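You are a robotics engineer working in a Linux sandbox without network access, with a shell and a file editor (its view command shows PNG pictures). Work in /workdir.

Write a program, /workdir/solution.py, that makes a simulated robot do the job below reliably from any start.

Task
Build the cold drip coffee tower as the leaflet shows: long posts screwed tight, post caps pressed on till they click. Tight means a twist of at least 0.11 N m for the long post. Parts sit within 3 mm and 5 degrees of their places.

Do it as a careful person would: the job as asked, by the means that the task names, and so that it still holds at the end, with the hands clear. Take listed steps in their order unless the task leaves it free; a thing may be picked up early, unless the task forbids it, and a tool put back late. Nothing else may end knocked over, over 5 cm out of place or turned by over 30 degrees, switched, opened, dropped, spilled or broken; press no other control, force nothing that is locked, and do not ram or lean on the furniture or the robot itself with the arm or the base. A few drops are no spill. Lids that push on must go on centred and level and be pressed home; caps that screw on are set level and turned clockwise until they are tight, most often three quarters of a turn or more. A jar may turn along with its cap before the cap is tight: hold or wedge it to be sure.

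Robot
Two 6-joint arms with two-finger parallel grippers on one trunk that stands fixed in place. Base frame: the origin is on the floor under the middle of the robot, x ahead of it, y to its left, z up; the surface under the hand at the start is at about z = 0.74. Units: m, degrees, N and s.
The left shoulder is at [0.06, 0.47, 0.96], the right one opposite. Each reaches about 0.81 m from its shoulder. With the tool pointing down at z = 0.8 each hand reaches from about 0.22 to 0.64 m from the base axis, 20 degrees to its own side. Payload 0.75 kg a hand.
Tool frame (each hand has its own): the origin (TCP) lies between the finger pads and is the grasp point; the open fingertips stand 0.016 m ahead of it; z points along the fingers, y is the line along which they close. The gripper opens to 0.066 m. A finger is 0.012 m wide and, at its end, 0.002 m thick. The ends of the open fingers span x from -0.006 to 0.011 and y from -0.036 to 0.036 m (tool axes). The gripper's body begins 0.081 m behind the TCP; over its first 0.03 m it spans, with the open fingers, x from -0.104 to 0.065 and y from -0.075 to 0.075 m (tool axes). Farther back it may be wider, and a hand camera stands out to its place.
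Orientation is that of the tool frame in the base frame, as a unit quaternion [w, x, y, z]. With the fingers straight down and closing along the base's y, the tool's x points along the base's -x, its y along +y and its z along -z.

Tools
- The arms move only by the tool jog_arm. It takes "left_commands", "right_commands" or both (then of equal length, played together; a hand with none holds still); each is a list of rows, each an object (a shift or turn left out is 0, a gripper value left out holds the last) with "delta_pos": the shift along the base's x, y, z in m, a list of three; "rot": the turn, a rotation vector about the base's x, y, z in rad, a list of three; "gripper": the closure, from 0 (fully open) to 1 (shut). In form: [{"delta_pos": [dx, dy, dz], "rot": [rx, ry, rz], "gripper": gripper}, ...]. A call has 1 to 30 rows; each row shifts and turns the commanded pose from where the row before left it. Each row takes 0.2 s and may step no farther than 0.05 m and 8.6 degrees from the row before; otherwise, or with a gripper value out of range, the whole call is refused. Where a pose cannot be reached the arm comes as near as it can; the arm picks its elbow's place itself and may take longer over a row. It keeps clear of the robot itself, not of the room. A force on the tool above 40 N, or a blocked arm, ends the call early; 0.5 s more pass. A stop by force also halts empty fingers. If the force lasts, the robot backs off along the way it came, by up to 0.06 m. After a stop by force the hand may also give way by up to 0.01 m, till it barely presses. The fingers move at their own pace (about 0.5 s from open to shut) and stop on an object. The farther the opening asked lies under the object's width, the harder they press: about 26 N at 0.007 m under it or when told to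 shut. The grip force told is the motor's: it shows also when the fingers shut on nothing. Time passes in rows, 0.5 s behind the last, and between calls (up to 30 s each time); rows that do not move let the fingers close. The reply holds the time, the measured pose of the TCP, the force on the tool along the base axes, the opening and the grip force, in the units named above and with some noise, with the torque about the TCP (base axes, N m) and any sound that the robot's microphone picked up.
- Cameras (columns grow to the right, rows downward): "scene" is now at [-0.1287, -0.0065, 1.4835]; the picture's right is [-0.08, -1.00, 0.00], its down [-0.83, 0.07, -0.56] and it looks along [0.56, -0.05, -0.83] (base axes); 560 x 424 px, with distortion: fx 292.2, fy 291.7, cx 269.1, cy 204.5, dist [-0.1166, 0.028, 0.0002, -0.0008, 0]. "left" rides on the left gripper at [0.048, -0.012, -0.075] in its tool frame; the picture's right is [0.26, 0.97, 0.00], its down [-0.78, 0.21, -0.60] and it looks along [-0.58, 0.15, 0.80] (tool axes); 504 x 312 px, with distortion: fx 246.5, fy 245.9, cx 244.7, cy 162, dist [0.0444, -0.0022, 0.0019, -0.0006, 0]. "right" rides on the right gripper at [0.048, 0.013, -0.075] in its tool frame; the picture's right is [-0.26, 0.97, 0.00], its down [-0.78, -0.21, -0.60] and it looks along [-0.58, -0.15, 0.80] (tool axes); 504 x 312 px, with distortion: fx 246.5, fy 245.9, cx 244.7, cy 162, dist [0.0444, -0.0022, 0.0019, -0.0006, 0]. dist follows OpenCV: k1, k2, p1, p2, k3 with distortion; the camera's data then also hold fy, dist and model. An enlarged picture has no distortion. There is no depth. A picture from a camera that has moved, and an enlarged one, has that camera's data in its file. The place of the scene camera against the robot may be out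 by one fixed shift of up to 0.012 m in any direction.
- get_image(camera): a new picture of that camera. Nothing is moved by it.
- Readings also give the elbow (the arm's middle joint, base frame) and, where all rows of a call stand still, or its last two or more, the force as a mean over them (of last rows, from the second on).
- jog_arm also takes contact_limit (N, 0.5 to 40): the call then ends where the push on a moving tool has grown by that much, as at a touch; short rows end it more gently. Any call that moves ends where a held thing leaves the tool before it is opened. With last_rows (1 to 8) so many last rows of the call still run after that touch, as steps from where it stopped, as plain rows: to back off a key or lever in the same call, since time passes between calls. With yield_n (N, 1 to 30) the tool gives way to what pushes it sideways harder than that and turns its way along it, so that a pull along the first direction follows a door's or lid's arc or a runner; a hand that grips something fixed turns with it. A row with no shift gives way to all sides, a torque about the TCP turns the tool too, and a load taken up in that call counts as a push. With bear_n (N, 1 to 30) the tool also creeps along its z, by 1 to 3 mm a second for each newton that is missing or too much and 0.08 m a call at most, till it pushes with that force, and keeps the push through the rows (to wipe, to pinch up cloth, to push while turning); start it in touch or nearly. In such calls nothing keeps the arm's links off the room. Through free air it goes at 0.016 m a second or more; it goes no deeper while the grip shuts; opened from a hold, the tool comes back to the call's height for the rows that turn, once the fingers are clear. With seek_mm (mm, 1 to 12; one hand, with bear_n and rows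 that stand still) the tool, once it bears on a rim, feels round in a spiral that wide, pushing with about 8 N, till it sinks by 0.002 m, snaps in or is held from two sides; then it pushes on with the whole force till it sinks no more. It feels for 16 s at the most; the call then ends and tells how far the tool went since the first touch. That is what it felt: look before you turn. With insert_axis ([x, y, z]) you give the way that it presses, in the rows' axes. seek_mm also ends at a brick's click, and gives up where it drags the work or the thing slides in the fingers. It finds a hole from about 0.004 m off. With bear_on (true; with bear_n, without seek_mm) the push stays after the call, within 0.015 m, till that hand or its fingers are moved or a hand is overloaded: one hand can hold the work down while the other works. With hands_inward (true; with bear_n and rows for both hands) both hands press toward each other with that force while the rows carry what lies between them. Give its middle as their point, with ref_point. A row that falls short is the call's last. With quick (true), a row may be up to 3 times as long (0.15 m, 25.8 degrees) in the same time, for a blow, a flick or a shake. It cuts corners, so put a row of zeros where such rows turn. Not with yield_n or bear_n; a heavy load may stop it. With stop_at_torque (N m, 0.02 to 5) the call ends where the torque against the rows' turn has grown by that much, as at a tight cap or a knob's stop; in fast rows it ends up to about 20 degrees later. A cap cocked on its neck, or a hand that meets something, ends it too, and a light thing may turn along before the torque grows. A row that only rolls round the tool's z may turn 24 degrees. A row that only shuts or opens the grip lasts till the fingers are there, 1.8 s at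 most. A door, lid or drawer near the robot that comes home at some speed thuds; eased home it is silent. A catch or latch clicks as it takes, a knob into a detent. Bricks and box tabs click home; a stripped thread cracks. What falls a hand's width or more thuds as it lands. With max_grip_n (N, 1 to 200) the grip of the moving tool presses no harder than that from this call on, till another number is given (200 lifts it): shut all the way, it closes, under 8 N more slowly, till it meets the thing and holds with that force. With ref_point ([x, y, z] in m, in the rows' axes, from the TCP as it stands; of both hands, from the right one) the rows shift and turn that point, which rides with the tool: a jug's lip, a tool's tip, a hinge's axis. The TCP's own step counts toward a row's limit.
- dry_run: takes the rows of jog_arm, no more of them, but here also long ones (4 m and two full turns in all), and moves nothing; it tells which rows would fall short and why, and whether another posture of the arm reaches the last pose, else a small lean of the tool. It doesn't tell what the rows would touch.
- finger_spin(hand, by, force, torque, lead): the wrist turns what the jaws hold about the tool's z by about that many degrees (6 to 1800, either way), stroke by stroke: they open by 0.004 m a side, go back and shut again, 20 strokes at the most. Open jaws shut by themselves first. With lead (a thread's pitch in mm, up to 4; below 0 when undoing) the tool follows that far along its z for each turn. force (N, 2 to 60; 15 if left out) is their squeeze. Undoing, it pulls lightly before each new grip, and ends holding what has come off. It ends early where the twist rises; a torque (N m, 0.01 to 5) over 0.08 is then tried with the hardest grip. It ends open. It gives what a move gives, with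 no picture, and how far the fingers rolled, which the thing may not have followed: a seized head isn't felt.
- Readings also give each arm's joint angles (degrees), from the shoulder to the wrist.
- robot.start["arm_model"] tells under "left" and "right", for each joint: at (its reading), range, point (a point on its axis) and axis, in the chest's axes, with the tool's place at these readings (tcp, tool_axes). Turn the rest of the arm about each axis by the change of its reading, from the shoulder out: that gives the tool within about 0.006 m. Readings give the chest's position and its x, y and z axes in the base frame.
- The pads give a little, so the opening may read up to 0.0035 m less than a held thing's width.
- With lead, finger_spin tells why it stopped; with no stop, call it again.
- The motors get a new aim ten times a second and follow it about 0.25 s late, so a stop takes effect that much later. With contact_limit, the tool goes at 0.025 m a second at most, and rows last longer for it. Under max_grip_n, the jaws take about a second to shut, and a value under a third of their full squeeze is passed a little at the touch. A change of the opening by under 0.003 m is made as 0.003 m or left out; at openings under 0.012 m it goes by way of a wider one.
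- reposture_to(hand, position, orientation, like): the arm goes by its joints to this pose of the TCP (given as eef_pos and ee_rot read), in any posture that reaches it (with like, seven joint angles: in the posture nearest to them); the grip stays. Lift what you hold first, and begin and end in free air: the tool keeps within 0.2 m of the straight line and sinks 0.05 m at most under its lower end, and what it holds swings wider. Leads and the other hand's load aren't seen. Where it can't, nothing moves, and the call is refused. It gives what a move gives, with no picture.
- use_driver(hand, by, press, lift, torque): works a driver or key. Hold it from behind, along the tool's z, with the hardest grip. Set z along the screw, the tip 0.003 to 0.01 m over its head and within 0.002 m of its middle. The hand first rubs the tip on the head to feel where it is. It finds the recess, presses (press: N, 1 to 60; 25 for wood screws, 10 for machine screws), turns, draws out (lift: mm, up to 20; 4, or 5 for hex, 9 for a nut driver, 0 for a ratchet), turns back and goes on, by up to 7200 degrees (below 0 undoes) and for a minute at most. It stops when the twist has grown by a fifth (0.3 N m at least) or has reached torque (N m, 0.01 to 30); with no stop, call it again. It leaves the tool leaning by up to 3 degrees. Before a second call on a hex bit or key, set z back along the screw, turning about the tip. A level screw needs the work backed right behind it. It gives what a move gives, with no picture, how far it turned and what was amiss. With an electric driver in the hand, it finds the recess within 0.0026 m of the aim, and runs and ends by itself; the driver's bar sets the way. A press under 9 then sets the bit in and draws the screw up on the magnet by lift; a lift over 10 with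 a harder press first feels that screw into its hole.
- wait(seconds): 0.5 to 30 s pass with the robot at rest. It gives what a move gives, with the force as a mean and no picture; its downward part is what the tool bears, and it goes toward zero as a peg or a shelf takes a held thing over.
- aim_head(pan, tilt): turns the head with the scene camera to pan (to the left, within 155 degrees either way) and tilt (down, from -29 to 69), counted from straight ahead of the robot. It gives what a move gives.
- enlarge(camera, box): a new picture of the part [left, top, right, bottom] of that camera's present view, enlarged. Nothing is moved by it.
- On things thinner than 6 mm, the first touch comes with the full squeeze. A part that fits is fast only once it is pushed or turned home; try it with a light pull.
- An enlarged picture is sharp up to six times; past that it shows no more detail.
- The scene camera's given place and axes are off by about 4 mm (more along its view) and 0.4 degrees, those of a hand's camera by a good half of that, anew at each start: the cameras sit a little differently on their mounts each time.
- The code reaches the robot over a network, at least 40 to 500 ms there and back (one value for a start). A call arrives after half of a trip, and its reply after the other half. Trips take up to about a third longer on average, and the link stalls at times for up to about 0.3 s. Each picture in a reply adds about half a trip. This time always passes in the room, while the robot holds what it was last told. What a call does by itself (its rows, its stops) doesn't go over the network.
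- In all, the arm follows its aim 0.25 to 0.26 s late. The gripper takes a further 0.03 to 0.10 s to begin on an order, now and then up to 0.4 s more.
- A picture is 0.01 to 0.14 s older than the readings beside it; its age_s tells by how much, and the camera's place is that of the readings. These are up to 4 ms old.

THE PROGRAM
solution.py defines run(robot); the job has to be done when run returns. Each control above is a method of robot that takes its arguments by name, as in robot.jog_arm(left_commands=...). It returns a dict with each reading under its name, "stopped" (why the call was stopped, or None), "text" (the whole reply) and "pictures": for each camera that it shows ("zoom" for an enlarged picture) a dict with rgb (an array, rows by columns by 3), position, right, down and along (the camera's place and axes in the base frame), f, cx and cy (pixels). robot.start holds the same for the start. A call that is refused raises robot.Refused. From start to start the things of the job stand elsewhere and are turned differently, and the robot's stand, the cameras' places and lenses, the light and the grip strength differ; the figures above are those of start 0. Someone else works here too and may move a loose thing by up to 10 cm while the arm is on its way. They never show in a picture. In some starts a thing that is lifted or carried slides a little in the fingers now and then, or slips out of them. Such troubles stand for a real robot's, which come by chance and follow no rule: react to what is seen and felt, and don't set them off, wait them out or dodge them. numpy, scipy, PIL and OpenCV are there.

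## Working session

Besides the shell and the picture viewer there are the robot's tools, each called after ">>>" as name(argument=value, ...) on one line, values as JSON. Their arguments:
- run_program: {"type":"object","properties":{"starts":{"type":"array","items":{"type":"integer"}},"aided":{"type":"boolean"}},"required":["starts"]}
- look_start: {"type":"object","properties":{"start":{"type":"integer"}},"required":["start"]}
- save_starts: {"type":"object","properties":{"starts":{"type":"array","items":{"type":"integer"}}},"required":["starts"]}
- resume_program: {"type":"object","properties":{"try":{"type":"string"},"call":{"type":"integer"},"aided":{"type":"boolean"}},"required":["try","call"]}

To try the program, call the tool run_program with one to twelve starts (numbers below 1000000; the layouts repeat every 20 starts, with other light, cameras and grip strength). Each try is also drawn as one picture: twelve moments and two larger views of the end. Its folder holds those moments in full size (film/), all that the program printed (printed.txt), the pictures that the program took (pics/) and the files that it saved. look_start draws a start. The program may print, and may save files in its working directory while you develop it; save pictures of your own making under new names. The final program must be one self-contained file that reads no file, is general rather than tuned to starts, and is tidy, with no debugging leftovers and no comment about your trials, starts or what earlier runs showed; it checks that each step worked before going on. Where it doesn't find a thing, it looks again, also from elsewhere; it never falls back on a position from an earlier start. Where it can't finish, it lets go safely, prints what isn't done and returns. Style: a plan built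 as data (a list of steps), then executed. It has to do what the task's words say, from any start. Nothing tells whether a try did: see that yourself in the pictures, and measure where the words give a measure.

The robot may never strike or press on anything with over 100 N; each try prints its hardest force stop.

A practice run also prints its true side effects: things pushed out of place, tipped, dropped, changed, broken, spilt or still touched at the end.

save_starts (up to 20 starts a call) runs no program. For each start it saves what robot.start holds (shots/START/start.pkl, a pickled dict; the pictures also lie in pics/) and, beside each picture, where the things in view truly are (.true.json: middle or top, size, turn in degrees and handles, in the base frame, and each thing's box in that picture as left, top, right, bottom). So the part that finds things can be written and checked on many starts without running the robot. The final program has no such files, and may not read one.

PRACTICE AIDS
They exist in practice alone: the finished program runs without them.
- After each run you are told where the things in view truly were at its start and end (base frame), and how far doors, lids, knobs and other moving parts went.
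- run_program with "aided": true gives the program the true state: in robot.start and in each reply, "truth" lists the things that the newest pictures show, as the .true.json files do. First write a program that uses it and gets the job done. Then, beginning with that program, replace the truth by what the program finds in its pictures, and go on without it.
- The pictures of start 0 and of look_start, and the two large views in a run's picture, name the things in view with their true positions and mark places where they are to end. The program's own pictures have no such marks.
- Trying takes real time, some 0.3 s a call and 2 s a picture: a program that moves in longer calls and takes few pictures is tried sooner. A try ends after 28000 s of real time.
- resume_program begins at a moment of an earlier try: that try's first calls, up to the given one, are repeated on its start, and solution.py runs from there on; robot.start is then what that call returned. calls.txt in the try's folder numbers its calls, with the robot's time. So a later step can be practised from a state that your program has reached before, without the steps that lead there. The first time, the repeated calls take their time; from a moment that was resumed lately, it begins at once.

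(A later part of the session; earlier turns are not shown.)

```bash
cd /workdir; cat src/a_geometry.py src/b_parts.py
```

```text
"""Builds the cold drip coffee tower.

The job is the list PLAN near the end of this file. Parts are found by fitting their outlines to camera
pictures. Every fit goes into one Kalman filter, which learns the errors of the arms and cameras along with
the places of the parts. Lengths are in metres and angles in radians; twists are (turn, shift).
"""
from collections import Counter
from contextlib import suppress
from dataclasses import dataclass, field
from functools import partial
from itertools import product
from typing import Callable, NamedTuple

import cv2
import numpy as np
from scipy.optimize import linprog
from scipy.spatial import ConvexHull
from scipy.spatial.transform import Rotation

MM = 1e-3
DEG = np.pi / 180
SIDES = ("left", "right")
OTHER = {"left": "right", "right": "left"}
UP = np.array([0.0, 0.0, 1.0])
TABLE_TOP = 0.740


class Setback(Exception):
    """Something did not go as intended; the step may be tried again."""


# ---------------------------------------------------------------- rigid geometry

def norm(v):
    return np.linalg.norm(v, axis=-1)


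def pose(place=(0, 0, 0), turn=(0, 0, 0)):
    """The 4 x 4 pose with this position and rotation vector."""
    m = np.eye(4)
    m[:3, :3] = cv2.Rodrigues(np.array(turn, float))[0]
    m[:3, 3] = place
    return m


def about(axis, angle):
    """A turn about the x (0), y (1) or z (2) axis."""
    m = np.eye(4)
    i, j = (axis + 1) % 3, (axis + 2) % 3
    m[i, i] = m[j, j] = np.cos(angle)
    m[j, i] = np.sin(angle)
    m[i, j] = -m[j, i]
    return m


def inverse(m):
    out = np.eye(4)
    out[:3, :3] = m[:3, :3].T
    out[:3, 3] = -m[:3, :3].T @ m[:3, 3]
    return out


def apply(m, points):
    return points @ m[:3, :3].T + m[:3, 3]


def shifted(m, shift):
    out = m.copy()
    out[..., :3, 3] += shift
    return out


def rotation_vector(r):
    axis = np.array([r[2, 1] - r[1, 2], r[0, 2] - r[2, 0], r[1, 0] - r[0, 1]]) / 2
    sine, cosine = norm(axis), (np.trace(r[:3, :3]) - 1) / 2
    if sine < 1e-6:
        return axis if cosine > 0 else cv2.Rodrigues(r[:3, :3].copy())[0].ravel()
    return axis / sine * np.arctan2(sine, cosine)


def from_twist(twist):
    return pose(twist[3:], twist[:3])


def to_twist(m):
    return np.r_[rotation_vector(m), m[:3, 3]]


def adjoint(m):
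    """Carries twists from the frame m into the frame in which m is given."""
    r, (x, y, z) = m[:3, :3], m[:3, 3]
    out = np.zeros((6, 6))
    out[:3, :3] = out[3:, 3:] = r
    out[3:, :3] = np.array([[0, -z, y], [z, 0, -x], [-y, x, 0]]) @ r
    return out


def between(a, b, share):
    turn = rotation_vector(b[:3, :3] @ a[:3, :3].T)
    out = pose(turn=turn * share) @ a
    out[:3, 3] = a[:3, 3] + share * (b[:3, 3] - a[:3, 3])
    return out


def tilt(m):
    return np.arccos(np.clip(m[2, 2], -1, 1))


def spread(turn, shift):
    """The covariance of a twist from its deviations in degrees and millimetres."""
    return np.diag(np.r_[np.broadcast_to(turn, 3) * DEG, np.broadcast_to(shift, 3) * MM] ** 2)


# ---------------------------------------------------------------- the arms

SHOULDER = {"left": np.array([0.06, 0.47, 0.96]), "right": np.array([0.06, -0.47, 0.96])}
UPPER_ARM, FOREARM, HAND = np.hypot(0.3, 0.05955), 0.3, 0.1997
ELBOW_OFFSET = np.arctan2(0.05955, 0.3)
JOINT_LOW = np.array([-120, -80, 20, -120, 12, -170]) * DEG
JOINT_HIGH = np.array([120, 66, 160, 120, 122, 170]) * DEG
FULL_OPENING = 0.066
PAD_AHEAD = 4 * MM


def forward(side, q):
    """The tool's pose, and the twist that each joint gives it (base frame, one column a joint)."""
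    waist = about(2, q[0])
    elbow = SHOULDER[side] + (waist @ about(1, q[1] + ELBOW_OFFSET))[:3, 2] * UPPER_ARM
    forearm = waist @ about(1, q[1] + q[2])
    wrist = elbow + forearm[:3, 2] * FOREARM
    rolled = forearm @ about(2, q[3])
    tool = rolled @ about(1, q[4]) @ about(2, q[5])
    tool[:3, 3] = wrist + tool[:3, 2] * HAND
    axes = np.array([UP, waist[:3, 1], waist[:3, 1], forearm[:3, 2], rolled[:3, 1], tool[:3, 2]])
    pivots = np.array([SHOULDER[side], SHOULDER[side], elbow, wrist, wrist, wrist])
    return tool, np.vstack([axes.T, np.cross(pivots, axes).T])


def joints_for(side, tools):
    """Joint angles for one tool pose or a stack of them. Out of reach, the elbow comes out straight."""
    r = tools[..., :3, :3]
    d = tools[..., :3, 3] - r[..., 2] * HAND - SHOULDER[side]
    bend = np.arccos(np.clip((norm(d) ** 2 - UPPER_ARM ** 2 - FOREARM ** 2) / (2 * UPPER_ARM * FOREARM), -1, 1))
    waist = np.arctan2(d[..., 1], d[..., 0])
    lift = (np.arctan2(norm(d[..., :2]), d[..., 2])
            - np.arctan2(FOREARM * np.sin(bend), UPPER_ARM + FOREARM * np.cos(bend)))
    cw, sw, cf, sf = np.cos(waist), np.sin(waist), np.cos(lift + bend), np.sin(lift + bend)
    forearm = np.stack([np.stack([cw * cf, sw * cf, -sf], -1), np.stack([-sw, cw, 0 * cw], -1),
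                        np.stack([cw * sf, sw * sf, cf], -1)], -2)
    w = forearm @ r
    return np.stack([waist, lift - ELBOW_OFFSET, bend + ELBOW_OFFSET, np.arctan2(w[..., 1, 2], w[..., 0, 2]),
                     np.arccos(np.clip(w[..., 2, 2], -1, 1)), np.arctan2(w[..., 2, 1], -w[..., 2, 0])], -1)


def within_limits(q):
    return np.all((q >= JOINT_LOW) & (q <= JOINT_HIGH), axis=-1)


def tool_at(place, heading=0.0, lean=0.0):
    """The tool pointing down and leaned so that its fingers point along the heading."""
    return pose(place) @ about(2, heading) @ about(1, np.pi - lean)


def links(side, q):
    """Shoulder, elbow and wrist."""
    tool = forward(side, q)[0]
    elbow = SHOULDER[side] + (about(2, q[0]) @ about(1, q[1] + ELBOW_OFFSET))[:3, 2] * UPPER_ARM
    return np.array([SHOULDER[side], elbow, tool[:3, 3] - tool[:3, 2] * HAND])


class Block:
    """A convex piece of the robot between two sections (z, x from, x to, y from, y to), in millimetres."""

    def __init__(self, *sections, spacing=21):
        ends = MM * np.array([[[x0, y0, z], [x1, y0, z], [x1, y1, z], [x0, y1, z]] for z, x0, x1, y0, y1 in sections])
        corners = ends.reshape(-1, 3)
        self.faces = ConvexHull(corners).equations
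        self.middle = corners.mean(axis=0)
        self.size = norm(corners - self.middle).max()
        counts = [int(np.ceil(norm(edge).max() / MM / spacing)) + 1
                  for edge in (ends[:, 1] - ends[:, 0], ends[:, 3] - ends[:, 0], ends[1] - ends[0])]
        u, v, w = [grid.reshape(-1, 1) for grid in np.meshgrid(*[np.linspace(0, 1, n) for n in counts])]
        first, last = [(1 - v) * ((1 - u) * e[0] + u * e[1]) + v * ((1 - u) * e[3] + u * e[2]) for e in ends]
        self.skin = ((1 - w) * first + w * last)[(u * (1 - u) * v * (1 - v) * w * (1 - w) == 0).ravel()]

    def hides(self, points, eye, grown):
        """Which points this block, grown by so many millimetres, hides from the eye."""
        beyond = points @ self.faces[:, :3].T + self.faces[:, 3] - grown * MM
        rate = (eye - points) @ self.faces[:, :3].T + 1e-12
        enters = np.where(rate < 0, -beyond / rate, 0).max(axis=1)
        leaves = np.where(rate > 0, -beyond / rate, 1).min(axis=1)
        return np.maximum(enters, 0) < np.minimum(leaves, 1)


FINGER_BLOCKS = [Block((16, -6, 6, 0, 3), (-42, -18, 19, 1, 23), spacing=11),
                 Block((-42, -22, 22, 1, 26), (-81, -22, 22, 0, 28), spacing=15)]
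BODY_BLOCKS = [Block((-78, -24, 24, -75, 75), (-120, -24, 24, -75, 75)),
               Block((-72, 38, 66, -26, 26), (-100, 38, 66, -26, 26)),
               Block((-88, -106, -50, -26, 26), (-150, -106, -25, -26, 26)),
               Block((-120, -30, 30, -32, 32), (-225, -30, 30, -32, 32))]
LINK_BLOCK = Block((-40, -45, 45, -45, 45), (340, -45, 45, -45, 45))


def finger_blocks(gap):
    """The blocks of both fingers, each with its pose in the tool frame."""
    return [(block, about(2, angle) @ pose([0, gap / 2, 0])) for block in FINGER_BLOCKS for angle in (0, np.pi)]


def hand_points(gap):
    return np.vstack([apply(where, block.skin) for block, where in finger_blocks(gap)]
                     + [block.skin for block in BODY_BLOCKS])


def frame_along(start, end):
    """A pose at start whose z points to end."""
    z = (end - start) / norm(end - start)
    return pose(start) @ about(2, np.arctan2(z[1], z[0])) @ about(1, np.arccos(np.clip(z[2], -1, 1)))


# ---------------------------------------------------------------- the parts

def outside(a, b):
    """The distance to a corner region from the signed distances to its two sides."""
    return np.where((a > 0) & (b > 0), np.hypot(a, b), np.maximum(a, b))


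@dataclass
class Shape:
    """A kind of part, in millimetres, with its origin in the middle of its foot and z up.

    rings are circular edges (x, radius, z), walls are cylinders that show a silhouette (x, radius, z from,
    z to), tubes are the solid matter (x, inner radius, outer radius, z from, z to), a slab is a board (half
    length, half width, corner radius, top) that may stand on feet, and holes are cut into it (x, radius, z from).
    grip is (height, width) of where the fingers take it from above, waist the height at which they take it
    from the side. tint is its colour against the mat's, as logarithms: brightness, red to green, blue to green.
    """
    height: float
    rings: list = field(default_factory=list)
    walls: list = field(default_factory=list)
    tubes: list = field(default_factory=list)
    slab: tuple = None
    feet: float = 0
    holes: list = field(default_factory=list)
    grip: tuple = None
    waist: float = None
    tint: tuple = None

    def __post_init__(self):
        self.radius = MM * (np.hypot(*self.slab[:2]) if self.slab else max(tube[2] for tube in self.tubes))
        self.middle = UP * self.height * MM / 2
        self.size = np.hypot(self.radius, self.middle[2])
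        points, tangents = [], []
        for x, r, z in self.rings:
            count = 48 if r > 12 else 24 if r > 5.9 else 12
            a = (np.arange(count) + 0.5) * 2 * np.pi / count
            points.append(np.c_[x + r * np.cos(a), r * np.sin(a), 0 * a + z])
            tangents.append(np.c_[-np.sin(a), np.cos(a), 0 * a])
        if self.slab:
            length, width, corner, top = self.slab
            along, across, a = np.linspace(0.03, 1, 16), np.linspace(0.07, 1, 7), np.array([0.4, 0.785, 1.17])
            quarter = np.r_[np.c_[along * (length - corner - 3), 0 * along + width, 0 * along + 1, 0 * along],
                            np.c_[0 * across + length, across * (width - corner - 3), 0 * across, 0 * across + 1],
                            np.c_[length - corner * (1 - np.cos(a)), width - corner * (1 - np.sin(a)),
                                  -np.sin(a), np.cos(a)]]
            rim = np.vstack([quarter * [sx, sy, sx, sy] for sx in (1, -1) for sy in (1, -1)])
            for z in (self.feet, top):
                points.append(np.c_[rim[:, :2], np.full(len(rim), z)])
                tangents.append(np.c_[rim[:, 2:], np.zeros(len(rim))])
        self.edge_points, self.edge_tangents = np.vstack(points) * MM, np.vstack(tangents)

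    def outline(self, eye):
        """Points on the edges and on the silhouettes seen from the eye, with their tangents."""
        points, tangents = [self.edge_points], [self.edge_tangents]
        for x, r, z0, z1 in self.walls:
            towards = eye[:2] / MM - [x, 0]
            heights = z0 + (z1 - z0) * (np.arange(10) + 0.5) / 10
            for sign in (1, -1):
                a = np.arctan2(towards[1], towards[0]) + sign * np.arccos(min(r / (norm(towards) + 1e-9), 1))
                points.append(np.c_[np.full(10, x + r * np.cos(a)), np.full(10, r * np.sin(a)), heights] * MM)
                tangents.append(np.tile(UP, (10, 1)))
        return np.vstack(points), np.vstack(tangents)

    def hides(self, points, eye, grown=-0.25):
        """Which points this shape, grown by so many millimetres, hides from the eye."""
        p = points / MM
        d = eye / MM - p
        rise = np.where(abs(d[:, 2]) < 1e-6, 1e-6, d[:, 2])

        def stretch(z0, z1):
            a, b = (z0 - grown - p[:, 2]) / rise, (z1 + grown - p[:, 2]) / rise
            return np.maximum(np.minimum(a, b), 0), np.minimum(np.maximum(a, b), 1)

        def off_axis(x, t):
            return np.hypot(p[:, 0] + t * d[:, 0] - x, p[:, 1] + t * d[:, 1])

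        hidden = np.zeros(len(p), bool)
        for x, inner, outer, z0, z1 in self.tubes:
            t0, t1 = stretch(z0, z1)
            nearest = -((p[:, 0] - x) * d[:, 0] + p[:, 1] * d[:, 1]) / (d[:, 0] ** 2 + d[:, 1] ** 2 + 1e-9)
            hidden |= ((t1 > t0) & (off_axis(x, np.minimum(np.maximum(nearest, t0), t1)) < outer + grown)
                       & (np.maximum(off_axis(x, t0), off_axis(x, t1)) > inner - grown))
        if self.slab:
            length, width, corner, top = self.slab
            t0, t1 = stretch(self.feet, top)
            s = p + (t0 + (t1 - t0) * np.linspace(0, 1, 7)[:, None])[..., None] * d
            inside = norm(np.maximum(abs(s[..., :2]) - [length - corner, width - corner], 0)) < corner + grown
            for x, r, z in self.holes:
                inside &= (np.hypot(s[..., 0] - x, s[..., 1]) > r - grown) | (s[..., 2] < z)
            hidden |= inside.any(axis=0) & (t1 > t0)
        return hidden

    def distance(self, points):
        """How far the points lie outside the shape."""
        x, y, z = np.moveaxis(points / MM, -1, 0)
        gaps = []
        for x0, inner, outer, z0, z1 in self.tubes:
            r = np.hypot(x - x0, y)
            gaps.append((np.maximum(r - outer, inner - r) if inner else r - outer, np.maximum(z - z1, z0 - z)))
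        if self.slab:
            length, width, _, top = self.slab
            gaps.append((outside(abs(x) - length, abs(y) - width), np.maximum(z - top, -z)))
        return MM * np.min([outside(*gap) for gap in gaps], axis=0)

    def skin(self):
        """Points spread over the outside."""
        if self.slab:
            return self.edge_points[::2]
        a = np.arange(12) * np.pi / 6
        return MM * np.vstack([np.c_[x + r * np.cos(a), r * np.sin(a), 0 * a + z] for x, _, r, z0, z1 in self.tubes
                               for z in np.linspace(z0, z1, 2 + int((z1 - z0) / 15))])


def post(shoulder, height, grip, tint):
    return Shape(height, rings=[(0, 10, 0), (0, 10, shoulder), (0, 5, height - 1.5), (0, 3.5, height)],
                 walls=[(0, 10, 0, shoulder), (0, 5, shoulder, height - 1.5)],
                 tubes=[(0, 0, 10, 0, shoulder), (0, 0, 5, shoulder, height - 1.5)], grip=(grip, 20), waist=grip - 10,
                 tint=tint)


def cup(height, inner_rings, tint):
    return Shape(height, rings=[(0, 19.75, 0), (0, 26, 20), (0, 26, height), (0, 23, height)] + inner_rings,
                 walls=[(0, 19.75, 0, 20), (0, 26, 20, height)],
                 tubes=[(0, 23, 26, 20, height), (0, 16.75, 26, 20, 21), (0, 16.75, 19.75, 0, 20), (0, 0, 19.75, 0, 4)],
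                 grip=(height - 14, 52), waist=height - 18, tint=tint)


POST_X = 70
SHAPES = {
    "mat": Shape(8, slab=(370, 138, 15, 8)),
    "leaflet": Shape(3, slab=(210, 148.5, 1, 3)),
    "peg": Shape(11, rings=[(0, 4, 11)], tubes=[(0, 0, 4, 0, 11)], grip=(15, 8)),
    "base": Shape(34, rings=[(0, 29, 22)] + [(x, 4, z) for x in (POST_X, -POST_X) for z in (22, 33)],
                  walls=[(x, 4, 22, 33) for x in (POST_X, -POST_X)],
                  tubes=[(x, 0, 4, 22, 34) for x in (POST_X, -POST_X)], slab=(105, 58, 6, 22), feet=3,
                  holes=[(0, 29, 17)], grip=(38, 8), tint=(0.14, 0.27, -0.41)),
    "long post": post(90, 117, 66, (-0.3, 0.35, -0.22)),
    "short post": post(70, 92, 52, (-0.62, 0.3, -1.0)),
    "carafe": Shape(66, rings=[(0, 28, 0), (0, 28, 66), (0, 25, 66)], walls=[(0, 28, 0, 66)],
                    tubes=[(0, 25, 28, 0, 66), (0, 0, 28, 0, 4)], grip=(52, 56), waist=44, tint=(0.25, 0.03, 0.02)),
    "shelf": Shape(12, rings=[(x, r, z) for x, r in ((0, 20.75), (POST_X, 5.5), (-POST_X, 5.5)) for z in (0, 12)],
                   slab=(88, 28, 6, 12), holes=[(0, 20.75, -9), (POST_X, 5.5, -9), (-POST_X, 5.5, -9)],
                   grip=(14, 56), tint=(0.06, 0.27, -0.41)),
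    "filter cup": cup(56, [(0, 16.75, 20.3)], (0.5, 0.07, -0.16)),
    "water cup": cup(72, [], (-0.15, -0.4, 0.46)),
    "stem filter": Shape(62, rings=[(0, 16, 0), (0, 16, 4), (0, 7, 46), (0, 7, 61), (0, 6, 62)],
                         walls=[(0, 3, 4, 46), (0, 7, 46, 61)],
                         tubes=[(0, 0, 16, 0, 4), (0, 0, 3, 0, 46), (0, 0, 7, 46, 61)],
                         grip=(61, 14), waist=54, tint=(-0.1, 0.04, 0.03)),
    "cap": Shape(19, rings=[(0, 10, 0), (0, 10, 15), (0, 6, 19)], walls=[(0, 10, 0, 15)],
                 tubes=[(0, 0, 10, 0, 15), (0, 0, 6, 0, 19)], grip=(15, 20), waist=9, tint=(-0.85, 0.02, 0.06)),
    "lid": Shape(28, rings=[(0, 27, 7), (0, 27, 11), (0, 26, 12), (0, 8, 12), (0, 9, 26), (0, 7, 28)],
                 walls=[(0, 8.6, 18, 23)],
                 tubes=[(0, 0, 27, 7, 11), (0, 0, 22, 0, 12), (0, 0, 8, 0, 27), (0, 0, 9, 23, 26)],
                 grip=(29, 18), waist=22, tint=(-0.55, 0.3, -0.16)),
}


@dataclass(eq=False)
class Part:
    """A thing in the room. Its pose is kept relative to what carries it: a part, a hand or (None) the room."""
    kind: str
    local: np.ndarray
    carrier: object
    slot: slice
    found: bool = False

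    @property
    def shape(self):
        return SHAPES[self.kind]

    @property
    def known(self):
        return self.found and (not isinstance(self.carrier, Part) or self.carrier.known)


def level_spread(shape, where, turn, shift):
    """A covariance in the room's axes about a part's middle, as one of the part's own twist."""
    carry = adjoint(inverse(where) @ pose(apply(where, shape.middle)))
    return carry @ spread(turn, shift) @ carry.T


def grip_spread(part, turn, shift):
    """A covariance in the tool's axes about the middle of the pads, as one of the held part's own twist."""
    carry = adjoint(inverse(part.local) @ pose(UP * PAD_AHEAD))
    return carry @ spread(turn, shift) @ carry.T
```

```bash
cd /workdir; cat src/c_world.py src/d_vision.py
```

```text
# ---------------------------------------------------------------- what is known of the robot and the parts

JOINT_ERROR = np.r_[1.0, 1.0, 1.0, 2.5, 2.5, 2.5, 1.5, 1.5, 3.0, 3.0] * DEG
JOINT_DRIFT = np.r_[0.03, 0.03, 0.04, 0.08, 0.08, 0.08, 0, 0, 0, 0] * DEG


class World:
    """A Kalman filter over the errors of the arms and cameras and the poses of all parts.

    Each arm has an offset for every joint and a sag under gravity for four of them. Poses come with their
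    slope: the twist, in the base frame, that each entry of the state gives them.
    """

    def __init__(self):
        self.state, self.cov = np.zeros(0), np.zeros((0, 0))
        self.stock = []
        self.arm_error = {side: self.extend(np.diag(JOINT_ERROR ** 2)) for side in SIDES}
        self.camera_error = {side: self.extend(spread(0.3, 2)) for side in SIDES}
        self.camera_error["scene"] = self.extend(spread(0.5, 9))
        self.shake = self.extend(spread(0, 0))
        self.table = Part("table", np.eye(4), None, self.extend(spread((0.1, 0.1, 0), (0, 0, 1.5))), found=True)
        self.reading, self.joints, self.gap = {}, {}, {}

    @property
    def parts(self):
        return [part for part in self.stock if part.known]

    def extend(self, cov):
        slot = slice(len(self.state), len(self.state) + len(cov))
        self.state = np.pad(self.state, (0, len(cov)))
        self.cov = np.pad(self.cov, (0, len(cov)))
        self.cov[slot, slot] = cov
        return slot

    def renew(self, slot, cov):
        self.state[slot] = self.cov[slot] = self.cov[:, slot] = 0
        self.cov[slot, slot] = cov

    def add(self, kind):
        self.stock.append(Part(kind, np.eye(4), self.table, self.extend(spread(0, 0))))
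        return self.stock[-1]

    def restart(self, part, where, cov):
        """Forgets what was known of the part and puts it on the table anew."""
        part.local, part.carrier, part.found = inverse(self.table.local) @ where, self.table, True
        self.renew(part.slot, cov)

    def loosen(self, part, cov):
        self.cov[part.slot, part.slot] += cov

    def note_arm(self, side, reading, joints, gap):
        if side in self.joints:
            slot = self.arm_error[side]
            self.cov[slot, slot] += np.diag(JOINT_DRIFT ** 2) * min(norm(joints - self.joints[side]) / (30 * DEG), 2)
        self.reading[side], self.joints[side], self.gap[side] = reading, joints, gap

    def correction(self, side, q):
        """What turns the read pose of a hand into its true pose at these joint angles, and its slope."""
        tool, twists = forward(side, q)
        weight_at = tool[:3, 3] - 0.11 * tool[:3, 2]
        levers = twists[5] + twists[0] * weight_at[1] - twists[1] * weight_at[0]
        terms = np.c_[np.eye(6), np.diag(levers)[:, 1:5]]
        slot = self.arm_error[side]
        true_tool, twists = forward(side, q + terms @ self.state[slot])
        slope = np.zeros((6, len(self.state)))
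        slope[:, slot] = twists @ terms
        return true_tool @ inverse(tool), slope

    def reading_for(self, side, tool):
        """What the arm reads when its tool truly has this pose."""
        reading = tool
        for _ in range(4):
            reading = inverse(self.correction(side, joints_for(side, reading))[0]) @ tool
        return reading

    def frame(self, thing):
        """The pose and slope of a part, a hand or (None) the room."""
        if thing is None:
            return np.eye(4), np.zeros((6, len(self.state)))
        if thing in SIDES:
            fix, slope = self.correction(thing, self.joints[thing])
            return fix @ self.reading[thing], slope
        outer, slope = self.frame(thing.carrier)
        where = outer @ thing.local
        slope[:, thing.slot] += adjoint(where)
        return where, slope

    def where(self, thing):
        return self.frame(thing)[0]

    def camera(self, picture):
        """The pose and slope of the camera that took the picture."""
        fix, slope = self.frame(None)
        if picture.camera in SIDES:
            fix, slope = self.correction(picture.camera, self.joints[picture.camera])
        where = fix @ picture.given
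        for slot in (self.camera_error[picture.camera], self.shake):
            where = where @ from_twist(self.state[slot])
            slope[:, slot] += adjoint(where)
        return where, slope

    def relative(self, part, frame):
        """The part's pose in another frame, and its slope as a twist in the part's own frame."""
        where, slope = self.frame(part)
        return inverse(frame[0]) @ where, adjoint(inverse(where)) @ (slope - frame[1])

    def learn(self, slope, information, pull, noise=0):
        """Takes in a measurement of slope @ state, given by its information matrix and vector."""
        cross = self.cov @ slope.T
        gain = cross @ np.linalg.inv(np.eye(len(slope)) + information @ (slope @ cross + noise))
        self.state += gain @ pull
        self.cov -= gain @ information @ cross.T
        self.cov = (self.cov + self.cov.T) / 2
        for part in self.stock + [self.table]:
            part.local = part.local @ from_twist(self.state[part.slot])
            self.state[part.slot] = 0

    def tie(self, part, thing, wanted, cov):
        """Takes in that the part lies at the wanted pose in the thing's frame."""
        now, slope = self.relative(part, self.frame(thing))
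        information = np.linalg.inv(cov)
        self.learn(slope, information, information @ to_twist(inverse(now) @ wanted))

    def hand_over(self, part, carrier):
        """From now on the part moves with this carrier."""
        local, slope = self.relative(part, self.frame(carrier))
        change = np.eye(len(self.state))
        change[part.slot] = slope
        self.cov = change @ self.cov @ change.T
        part.local, part.carrier = local, carrier

    def held_by(self, side):
        return next((part for part in self.parts if part.carrier == side), None)

    def of_kind(self, kind):
        return [part for part in self.parts if part.kind == kind]


# ---------------------------------------------------------------- fitting outlines to pictures

PICTURE_SIZE = {"scene": (560, 424), "left": (504, 312), "right": (504, 312)}
DIRECTIONS = 8


def camera_pose(data):
    u, _, v = np.linalg.svd(np.array([data["right"], data["down"], data["along"]]).T)
    m = pose(data["position"])
    m[:3, :3] = u @ v
    return m


class Picture:
    """A picture without distortion, with its camera's pose as the robot gave it."""

    def __init__(self, camera, rgb, given, focal, centre):
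        self.camera, self.rgb, self.given, self.focal, self.centre = camera, rgb, given, focal, np.array(centre)
        self.smooth = cv2.GaussianBlur(rgb.astype(np.float32), (0, 0), 0.7)
        self.size = np.array(rgb.shape[1::-1])
        self.edge_maps = {}

    def pixels(self, points):
        return self.focal * points[..., :2] / np.maximum(points[..., 2:], 5 * MM) + self.centre

    def shows(self, pixels):
        return np.all((pixels > 2) & (pixels < self.size - 3), axis=-1)

    def sample(self, pixels):
        return cv2.remap(self.smooth, pixels.astype(np.float32), None, cv2.INTER_LINEAR,
                         borderMode=cv2.BORDER_REPLICATE)

    def edges_near(self, pixels, normals, reach):
        """For each pixel, the offset along its normal to the likeliest edge, and that edge's clearness (0 to 1)."""
        step = max(0.5, reach / 12)
        offsets = np.arange(-reach - 2 * step, reach + 2.01 * step, step)
        line = pixels[:, None] + offsets[:, None] * normals[:, None]
        tangents = (normals @ [[0, 1], [-1, 0]])[:, None]
        profile = sum(self.sample(line + k * tangents) for k in (-2.4, -1.2, 0, 1.2, 2.4)) / 5
        level = np.sqrt(profile.mean(axis=(1, 2)) + 15)[:, None]
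        slope = norm(profile[:, 2:] - profile[:, :-2]) / level / max(2 * step, 1) ** 0.5
        before, here, after, offsets = slope[:, :-2], slope[:, 1:-1], slope[:, 2:], offsets[2:-2]
        merit = np.where((here >= after) & (here > before),
                         np.minimum(here, 1.2) * np.exp(-0.5 * (offsets / (0.6 * reach)) ** 2), 0)
        best = np.arange(len(pixels)), merit.argmax(axis=1)
        a, b, c = before[best], here[best], after[best]
        found = offsets[best[1]] + step / 2 * np.clip((a - c) / np.minimum(a - 2 * b + c, -1e-6), -1, 1)
        return found, np.where(merit[best] > 0, np.clip((b - 0.12) / 0.35, 0, 1), 0)

    def edge_map(self, shrink):
        """For each direction, how much more of an edge there is at each place of the shrunk picture than around it."""
        if shrink not in self.edge_maps:
            small = cv2.GaussianBlur(self.smooth, (0, 0), 0.4 * shrink)[::shrink, ::shrink]
            level = np.sqrt(cv2.blur(small.mean(axis=2), (7, 7)) + 15)
            gx, gy = cv2.Sobel(small, -1, 1, 0) / 8, cv2.Sobel(small, -1, 0, 1) / 8
            xx, xy, yy = (gx * gx).sum(axis=2), (gx * gy).sum(axis=2), (gy * gy).sum(axis=2)
            maps = []
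            for a in np.arange(DIRECTIONS) * np.pi / DIRECTIONS:
                square = np.maximum(xx * np.cos(a) ** 2 + xy * np.sin(2 * a) + yy * np.sin(a) ** 2, 0)
                strength = np.minimum(np.sqrt(square) / level, 0.7) * (square / (xx + yy + 1e-3)) ** 2
                strength = strength.astype(np.float32)
                maps.append(cv2.GaussianBlur(strength, (0, 0), 1.0) - 0.7 * cv2.GaussianBlur(strength, (0, 0), 4))
            self.edge_maps[shrink] = np.array(maps)
        return self.edge_maps[shrink]

    def match(self, pixels, normals, shrink, maps=None):
        """How well each of a stack of outlines, all with these normals, lies on edges."""
        maps = self.edge_map(shrink) if maps is None else maps
        directions = np.round(np.arctan2(normals[:, 1], normals[:, 0]) / np.pi * DIRECTIONS).astype(int) % DIRECTIONS
        x, y = np.moveaxis(np.clip(pixels / shrink + 0.5, 0, np.array(maps.shape[:0:-1]) - 1).astype(int), -1, 0)
        return (maps[directions, y, x] * self.shows(pixels)).mean(axis=-1)


@dataclass
class Outline:
    """The visible edge points of a shape, their pixels and normals, and how a twist moves them along the normals."""
    points: np.ndarray
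    pixels: np.ndarray
    normals: np.ndarray
    slope: np.ndarray


@dataclass
class Fit:
    """A shape's pose in a camera's frame. support is the share of its visible outline that lies on edges."""
    where: np.ndarray
    information: np.ndarray
    pull: np.ndarray
    support: float
    count: int
    surprise: float
    slope: np.ndarray = None
    noise: np.ndarray = None
    moved: bool = False

    @property
    def good(self):
        return self.support > 0.6 + 3 / self.count and self.surprise < 5.5

    @property
    def bad(self):
        return self.count >= 36 and self.support < 0.45

    def evidence(self, cov):
        """The log likelihood of the fit, up to a constant, if the pose was as unsure as cov says."""
        widening = np.eye(6) + self.information @ cov
        return (self.pull @ cov @ np.linalg.solve(widening, self.pull) - np.linalg.slogdet(widening)[1]) / 2


def visible_outline(picture, shape, where, blockers=()):
    eye = inverse(where)[:3, 3]
    points, tangents = shape.outline(eye)
    seen = apply(where, points)
    keep = (seen[:, 2] > 15 * MM) & picture.shows(picture.pixels(seen)) & ~shape.hides(points, eye)
    for other, into_other in blockers:
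        keep[keep] = ~other.hides(apply(into_other, seen[keep]), into_other[:3, 3], grown=1.0)
    points, seen = points[keep], seen[keep]
    pixels = picture.pixels(seen)
    along = picture.pixels(seen + 1e-4 * tangents[keep] @ where[:3, :3].T) - pixels
    normals = along @ [[0, 1], [-1, 0]] / (norm(along)[:, None] + 1e-12)
    push = np.c_[normals, -(normals * seen[:, :2]).sum(axis=1) / seen[:, 2]] * picture.focal / seen[:, 2:]
    push = push @ where[:3, :3]
    return Outline(points, pixels, normals, np.c_[np.cross(points, push), push])


def likely_twists(picture, outline, expected, cov):
    """Searches a grid over the poses that cov allows. Gives the best few, and the grid's step in pixels."""
    root = np.linalg.cholesky(cov)
    _, sizes, axes = np.linalg.svd(outline.slope @ root / np.sqrt(len(outline.slope)), full_matrices=False)
    step = 1.0
    while np.prod(2 * np.floor(3.3 * sizes / step) + 1) > 12000:
        step *= 1.15
    cells = np.stack(np.meshgrid(*[np.arange(-n, n + 1) for n in np.floor(3.3 * sizes / step)]), -1).reshape(-1, 6)
    sigmas = cells * step / (sizes + 1e-9)
    cells, sigmas = cells[norm(sigmas) < 3.6], sigmas[norm(sigmas) < 3.6]
    twists = sigmas @ axes @ root.T
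    few = slice(None, None, 1 + len(outline.points) // 90)
    moved = outline.points[few] @ Rotation.from_rotvec(twists[:, :3]).as_matrix().transpose(0, 2, 1)
    pixels = picture.pixels(apply(expected, moved + twists[:, None, 3:]))
    score = picture.match(pixels, outline.normals[few], int(min(step + 0.3, 5))) * np.exp(-0.03 * norm(sigmas) ** 2)
    best = []
    while len(best) < 3 and score.max() > -1:
        best.append(twists[score.argmax()])
        score[norm(cells - cells[score.argmax()]) < 2.5] = -1
    return best, step


def refine(picture, shape, expected, prior, blockers, twist, reach):
    """Gauss-Newton steps from a first twist, looking for edges ever nearer to the outline."""
    for _ in range(10):
        outline = visible_outline(picture, shape, expected @ from_twist(twist), blockers)
        count, slope = len(outline.points), outline.slope
        if count < 14:
            return None
        tolerance = np.hypot(0.9, 0.25 * MM * np.median(norm(slope[:, 3:])))
        reach = max(reach, 2 * tolerance)
        offsets, clear = picture.edges_near(outline.pixels, outline.normals, reach)
        weights = clear / (1 + (offsets / (0.3 * reach)) ** 2) / (0.45 * tolerance) ** 2 * min(1, 50 / count)
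        information = slope.T @ (slope * weights[:, None])
        pull = information @ twist + slope.T @ (weights * offsets)
        change = np.linalg.solve(prior + information, pull) - twist
        twist = twist + change
        if reach <= 2.1 * tolerance and abs(slope @ change).max() < 0.15 * tolerance:
            break
        reach *= 0.7
    support = np.mean(np.minimum(2 * clear, 1) * (abs(offsets - slope @ change) < tolerance))
    return Fit(expected @ from_twist(twist), information, pull, support, count, np.sqrt(twist @ prior @ twist))


def fit_outline(picture, shape, expected, cov, blockers=()):
    """Fits the shape near its expected pose, which is as unsure as cov says. None if too little of it shows."""
    outline = visible_outline(picture, shape, expected, blockers)
    if len(outline.points) < 14:
        return None
    doubt = np.sqrt(np.percentile(((outline.slope @ cov) * outline.slope).sum(axis=1), 80))
    starts = [(np.zeros(6), min(3 * doubt, 6))]
    if doubt > 2:
        twists, step = likely_twists(picture, outline, expected, cov)
        starts += [(twist, min(2 + 2 * step, 14)) for twist in twists]
    fits = [refine(picture, shape, expected, np.linalg.inv(cov), blockers, *start) for start in starts]
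    return max(filter(None, fits), default=None,
               key=lambda fit: (fit.support - 0.4) * fit.count ** 0.25 - 0.006 * fit.surprise ** 2)


def fit_noise(shape, where):
    """The error that a fit keeps however many edge points it has; it is largest along the line of sight.

    The things that are no part of the tower are modelled only roughly."""
    sight = inverse(where)[:3, 3] - shape.middle
    noise = spread(np.degrees(0.15 * MM / shape.size), 0.08)
    noise[3:, 3:] += np.outer(sight, sight) * (0.12 * MM / shape.size) ** 2
    noise += spread(0.7, 5) * (shape.tint is None)
    to_foot = adjoint(pose(shape.middle))
    return to_foot @ noise @ to_foot.T


def robot_blocks(world, camera):
    """The blocks of the robot that a camera may see, with their poses."""
    blocks = []
    for side in SIDES:
        hand = world.where(side)
        blocks += [(block, hand @ where) for block, where in finger_blocks(world.gap[side])]
        if side != camera:
            shoulder, elbow, wrist = links(side, world.joints[side])
            blocks += [(block, hand) for block in BODY_BLOCKS]
            blocks += [(LINK_BLOCK, frame_along(shoulder, elbow)), (LINK_BLOCK, frame_along(elbow, wrist))]
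    return blocks


def blockers_among(solids, camera, shape, where):
    """Those of the solids that may stand between the camera and the shape, each with the camera's pose in its frame."""
    eye = camera[:3, 3]
    sight = apply(where, shape.middle) - eye
    found = []
    for solid, place in solids:
        offset = apply(place, solid.middle) - eye
        if norm(offset - sight * np.clip(offset @ sight / (sight @ sight), 0, 1)) < shape.size + solid.size:
            found.append((solid, inverse(place) @ camera))
    return found


def slack_of(world, camera, part):
    """How far a part may have been nudged, or have slid in the fingers of the camera's hand, since it was seen."""
    if part.carrier == camera:
        return grip_spread(part, (1, 6, 1), (4, 0.3, 6))
    if part.carrier is not world.table:
        return np.zeros((6, 6))
    if tilt(part.local) < 2 * DEG or part.kind == "leaflet":
        return level_spread(part.shape, part.local, (0, 0, 3), (5, 5, 0))
    return level_spread(part.shape, part.local, (1.5, 1.5, 4 if tilt(part.local) < 0.3 else 10), (6, 6, 1))


def fit_part(world, picture, part, slack=0):
    """Fits a part where it is expected, give or take the slack. None if too little of it shows."""
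    camera = world.camera(picture)
    expected, slope = world.relative(part, camera)
    middle = apply(expected, part.shape.middle)
    scale = picture.focal / max(middle[2], 0.02)
    beyond = (abs(picture.pixels(middle) - picture.size / 2) - picture.size / 2).max()
    if middle[2] < 0 or beyond > 2 * scale * part.shape.size or (scale * MM < 1.1 and part.shape.tint):
        return None
    solids = robot_blocks(world, picture.camera) + [(other.shape, world.where(other)) for other in world.parts
                                                    if other is not part and other.kind not in ("mat", "peg")]
    blockers = blockers_among(solids, camera[0], part.shape, camera[0] @ expected)
    noise = fit_noise(part.shape, expected)
    cov = slope @ world.cov @ slope.T + noise
    fit = fit_outline(picture, part.shape, expected, cov + slack, blockers)
    if fit:
        fit.slope, fit.noise = slope, noise
        fit.moved = fit.good and fit.count >= 36 and fit.evidence(cov + slack) > fit.evidence(cov) + 2
        trace("fit", picture, part, fit, blockers, fit.moved)
    return fit


def observe(world, picture, parts):
    """Learns from each of the parts whose outline fits the picture well. Gives {part: fit} for all that should show."""
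    fits = {}
    for part in sorted(parts, key=lambda part: (part.carrier in SIDES, -part.shape.size)):
        slack = slack_of(world, picture.camera, part)
        fit = fit_part(world, picture, part, slack)
        if fit:
            fits[part] = fit
            if fit.moved:
                world.loosen(part, slack)
            if fit.good:
                world.learn(fit.slope, fit.information, fit.pull, fit.noise)
    return fits
```

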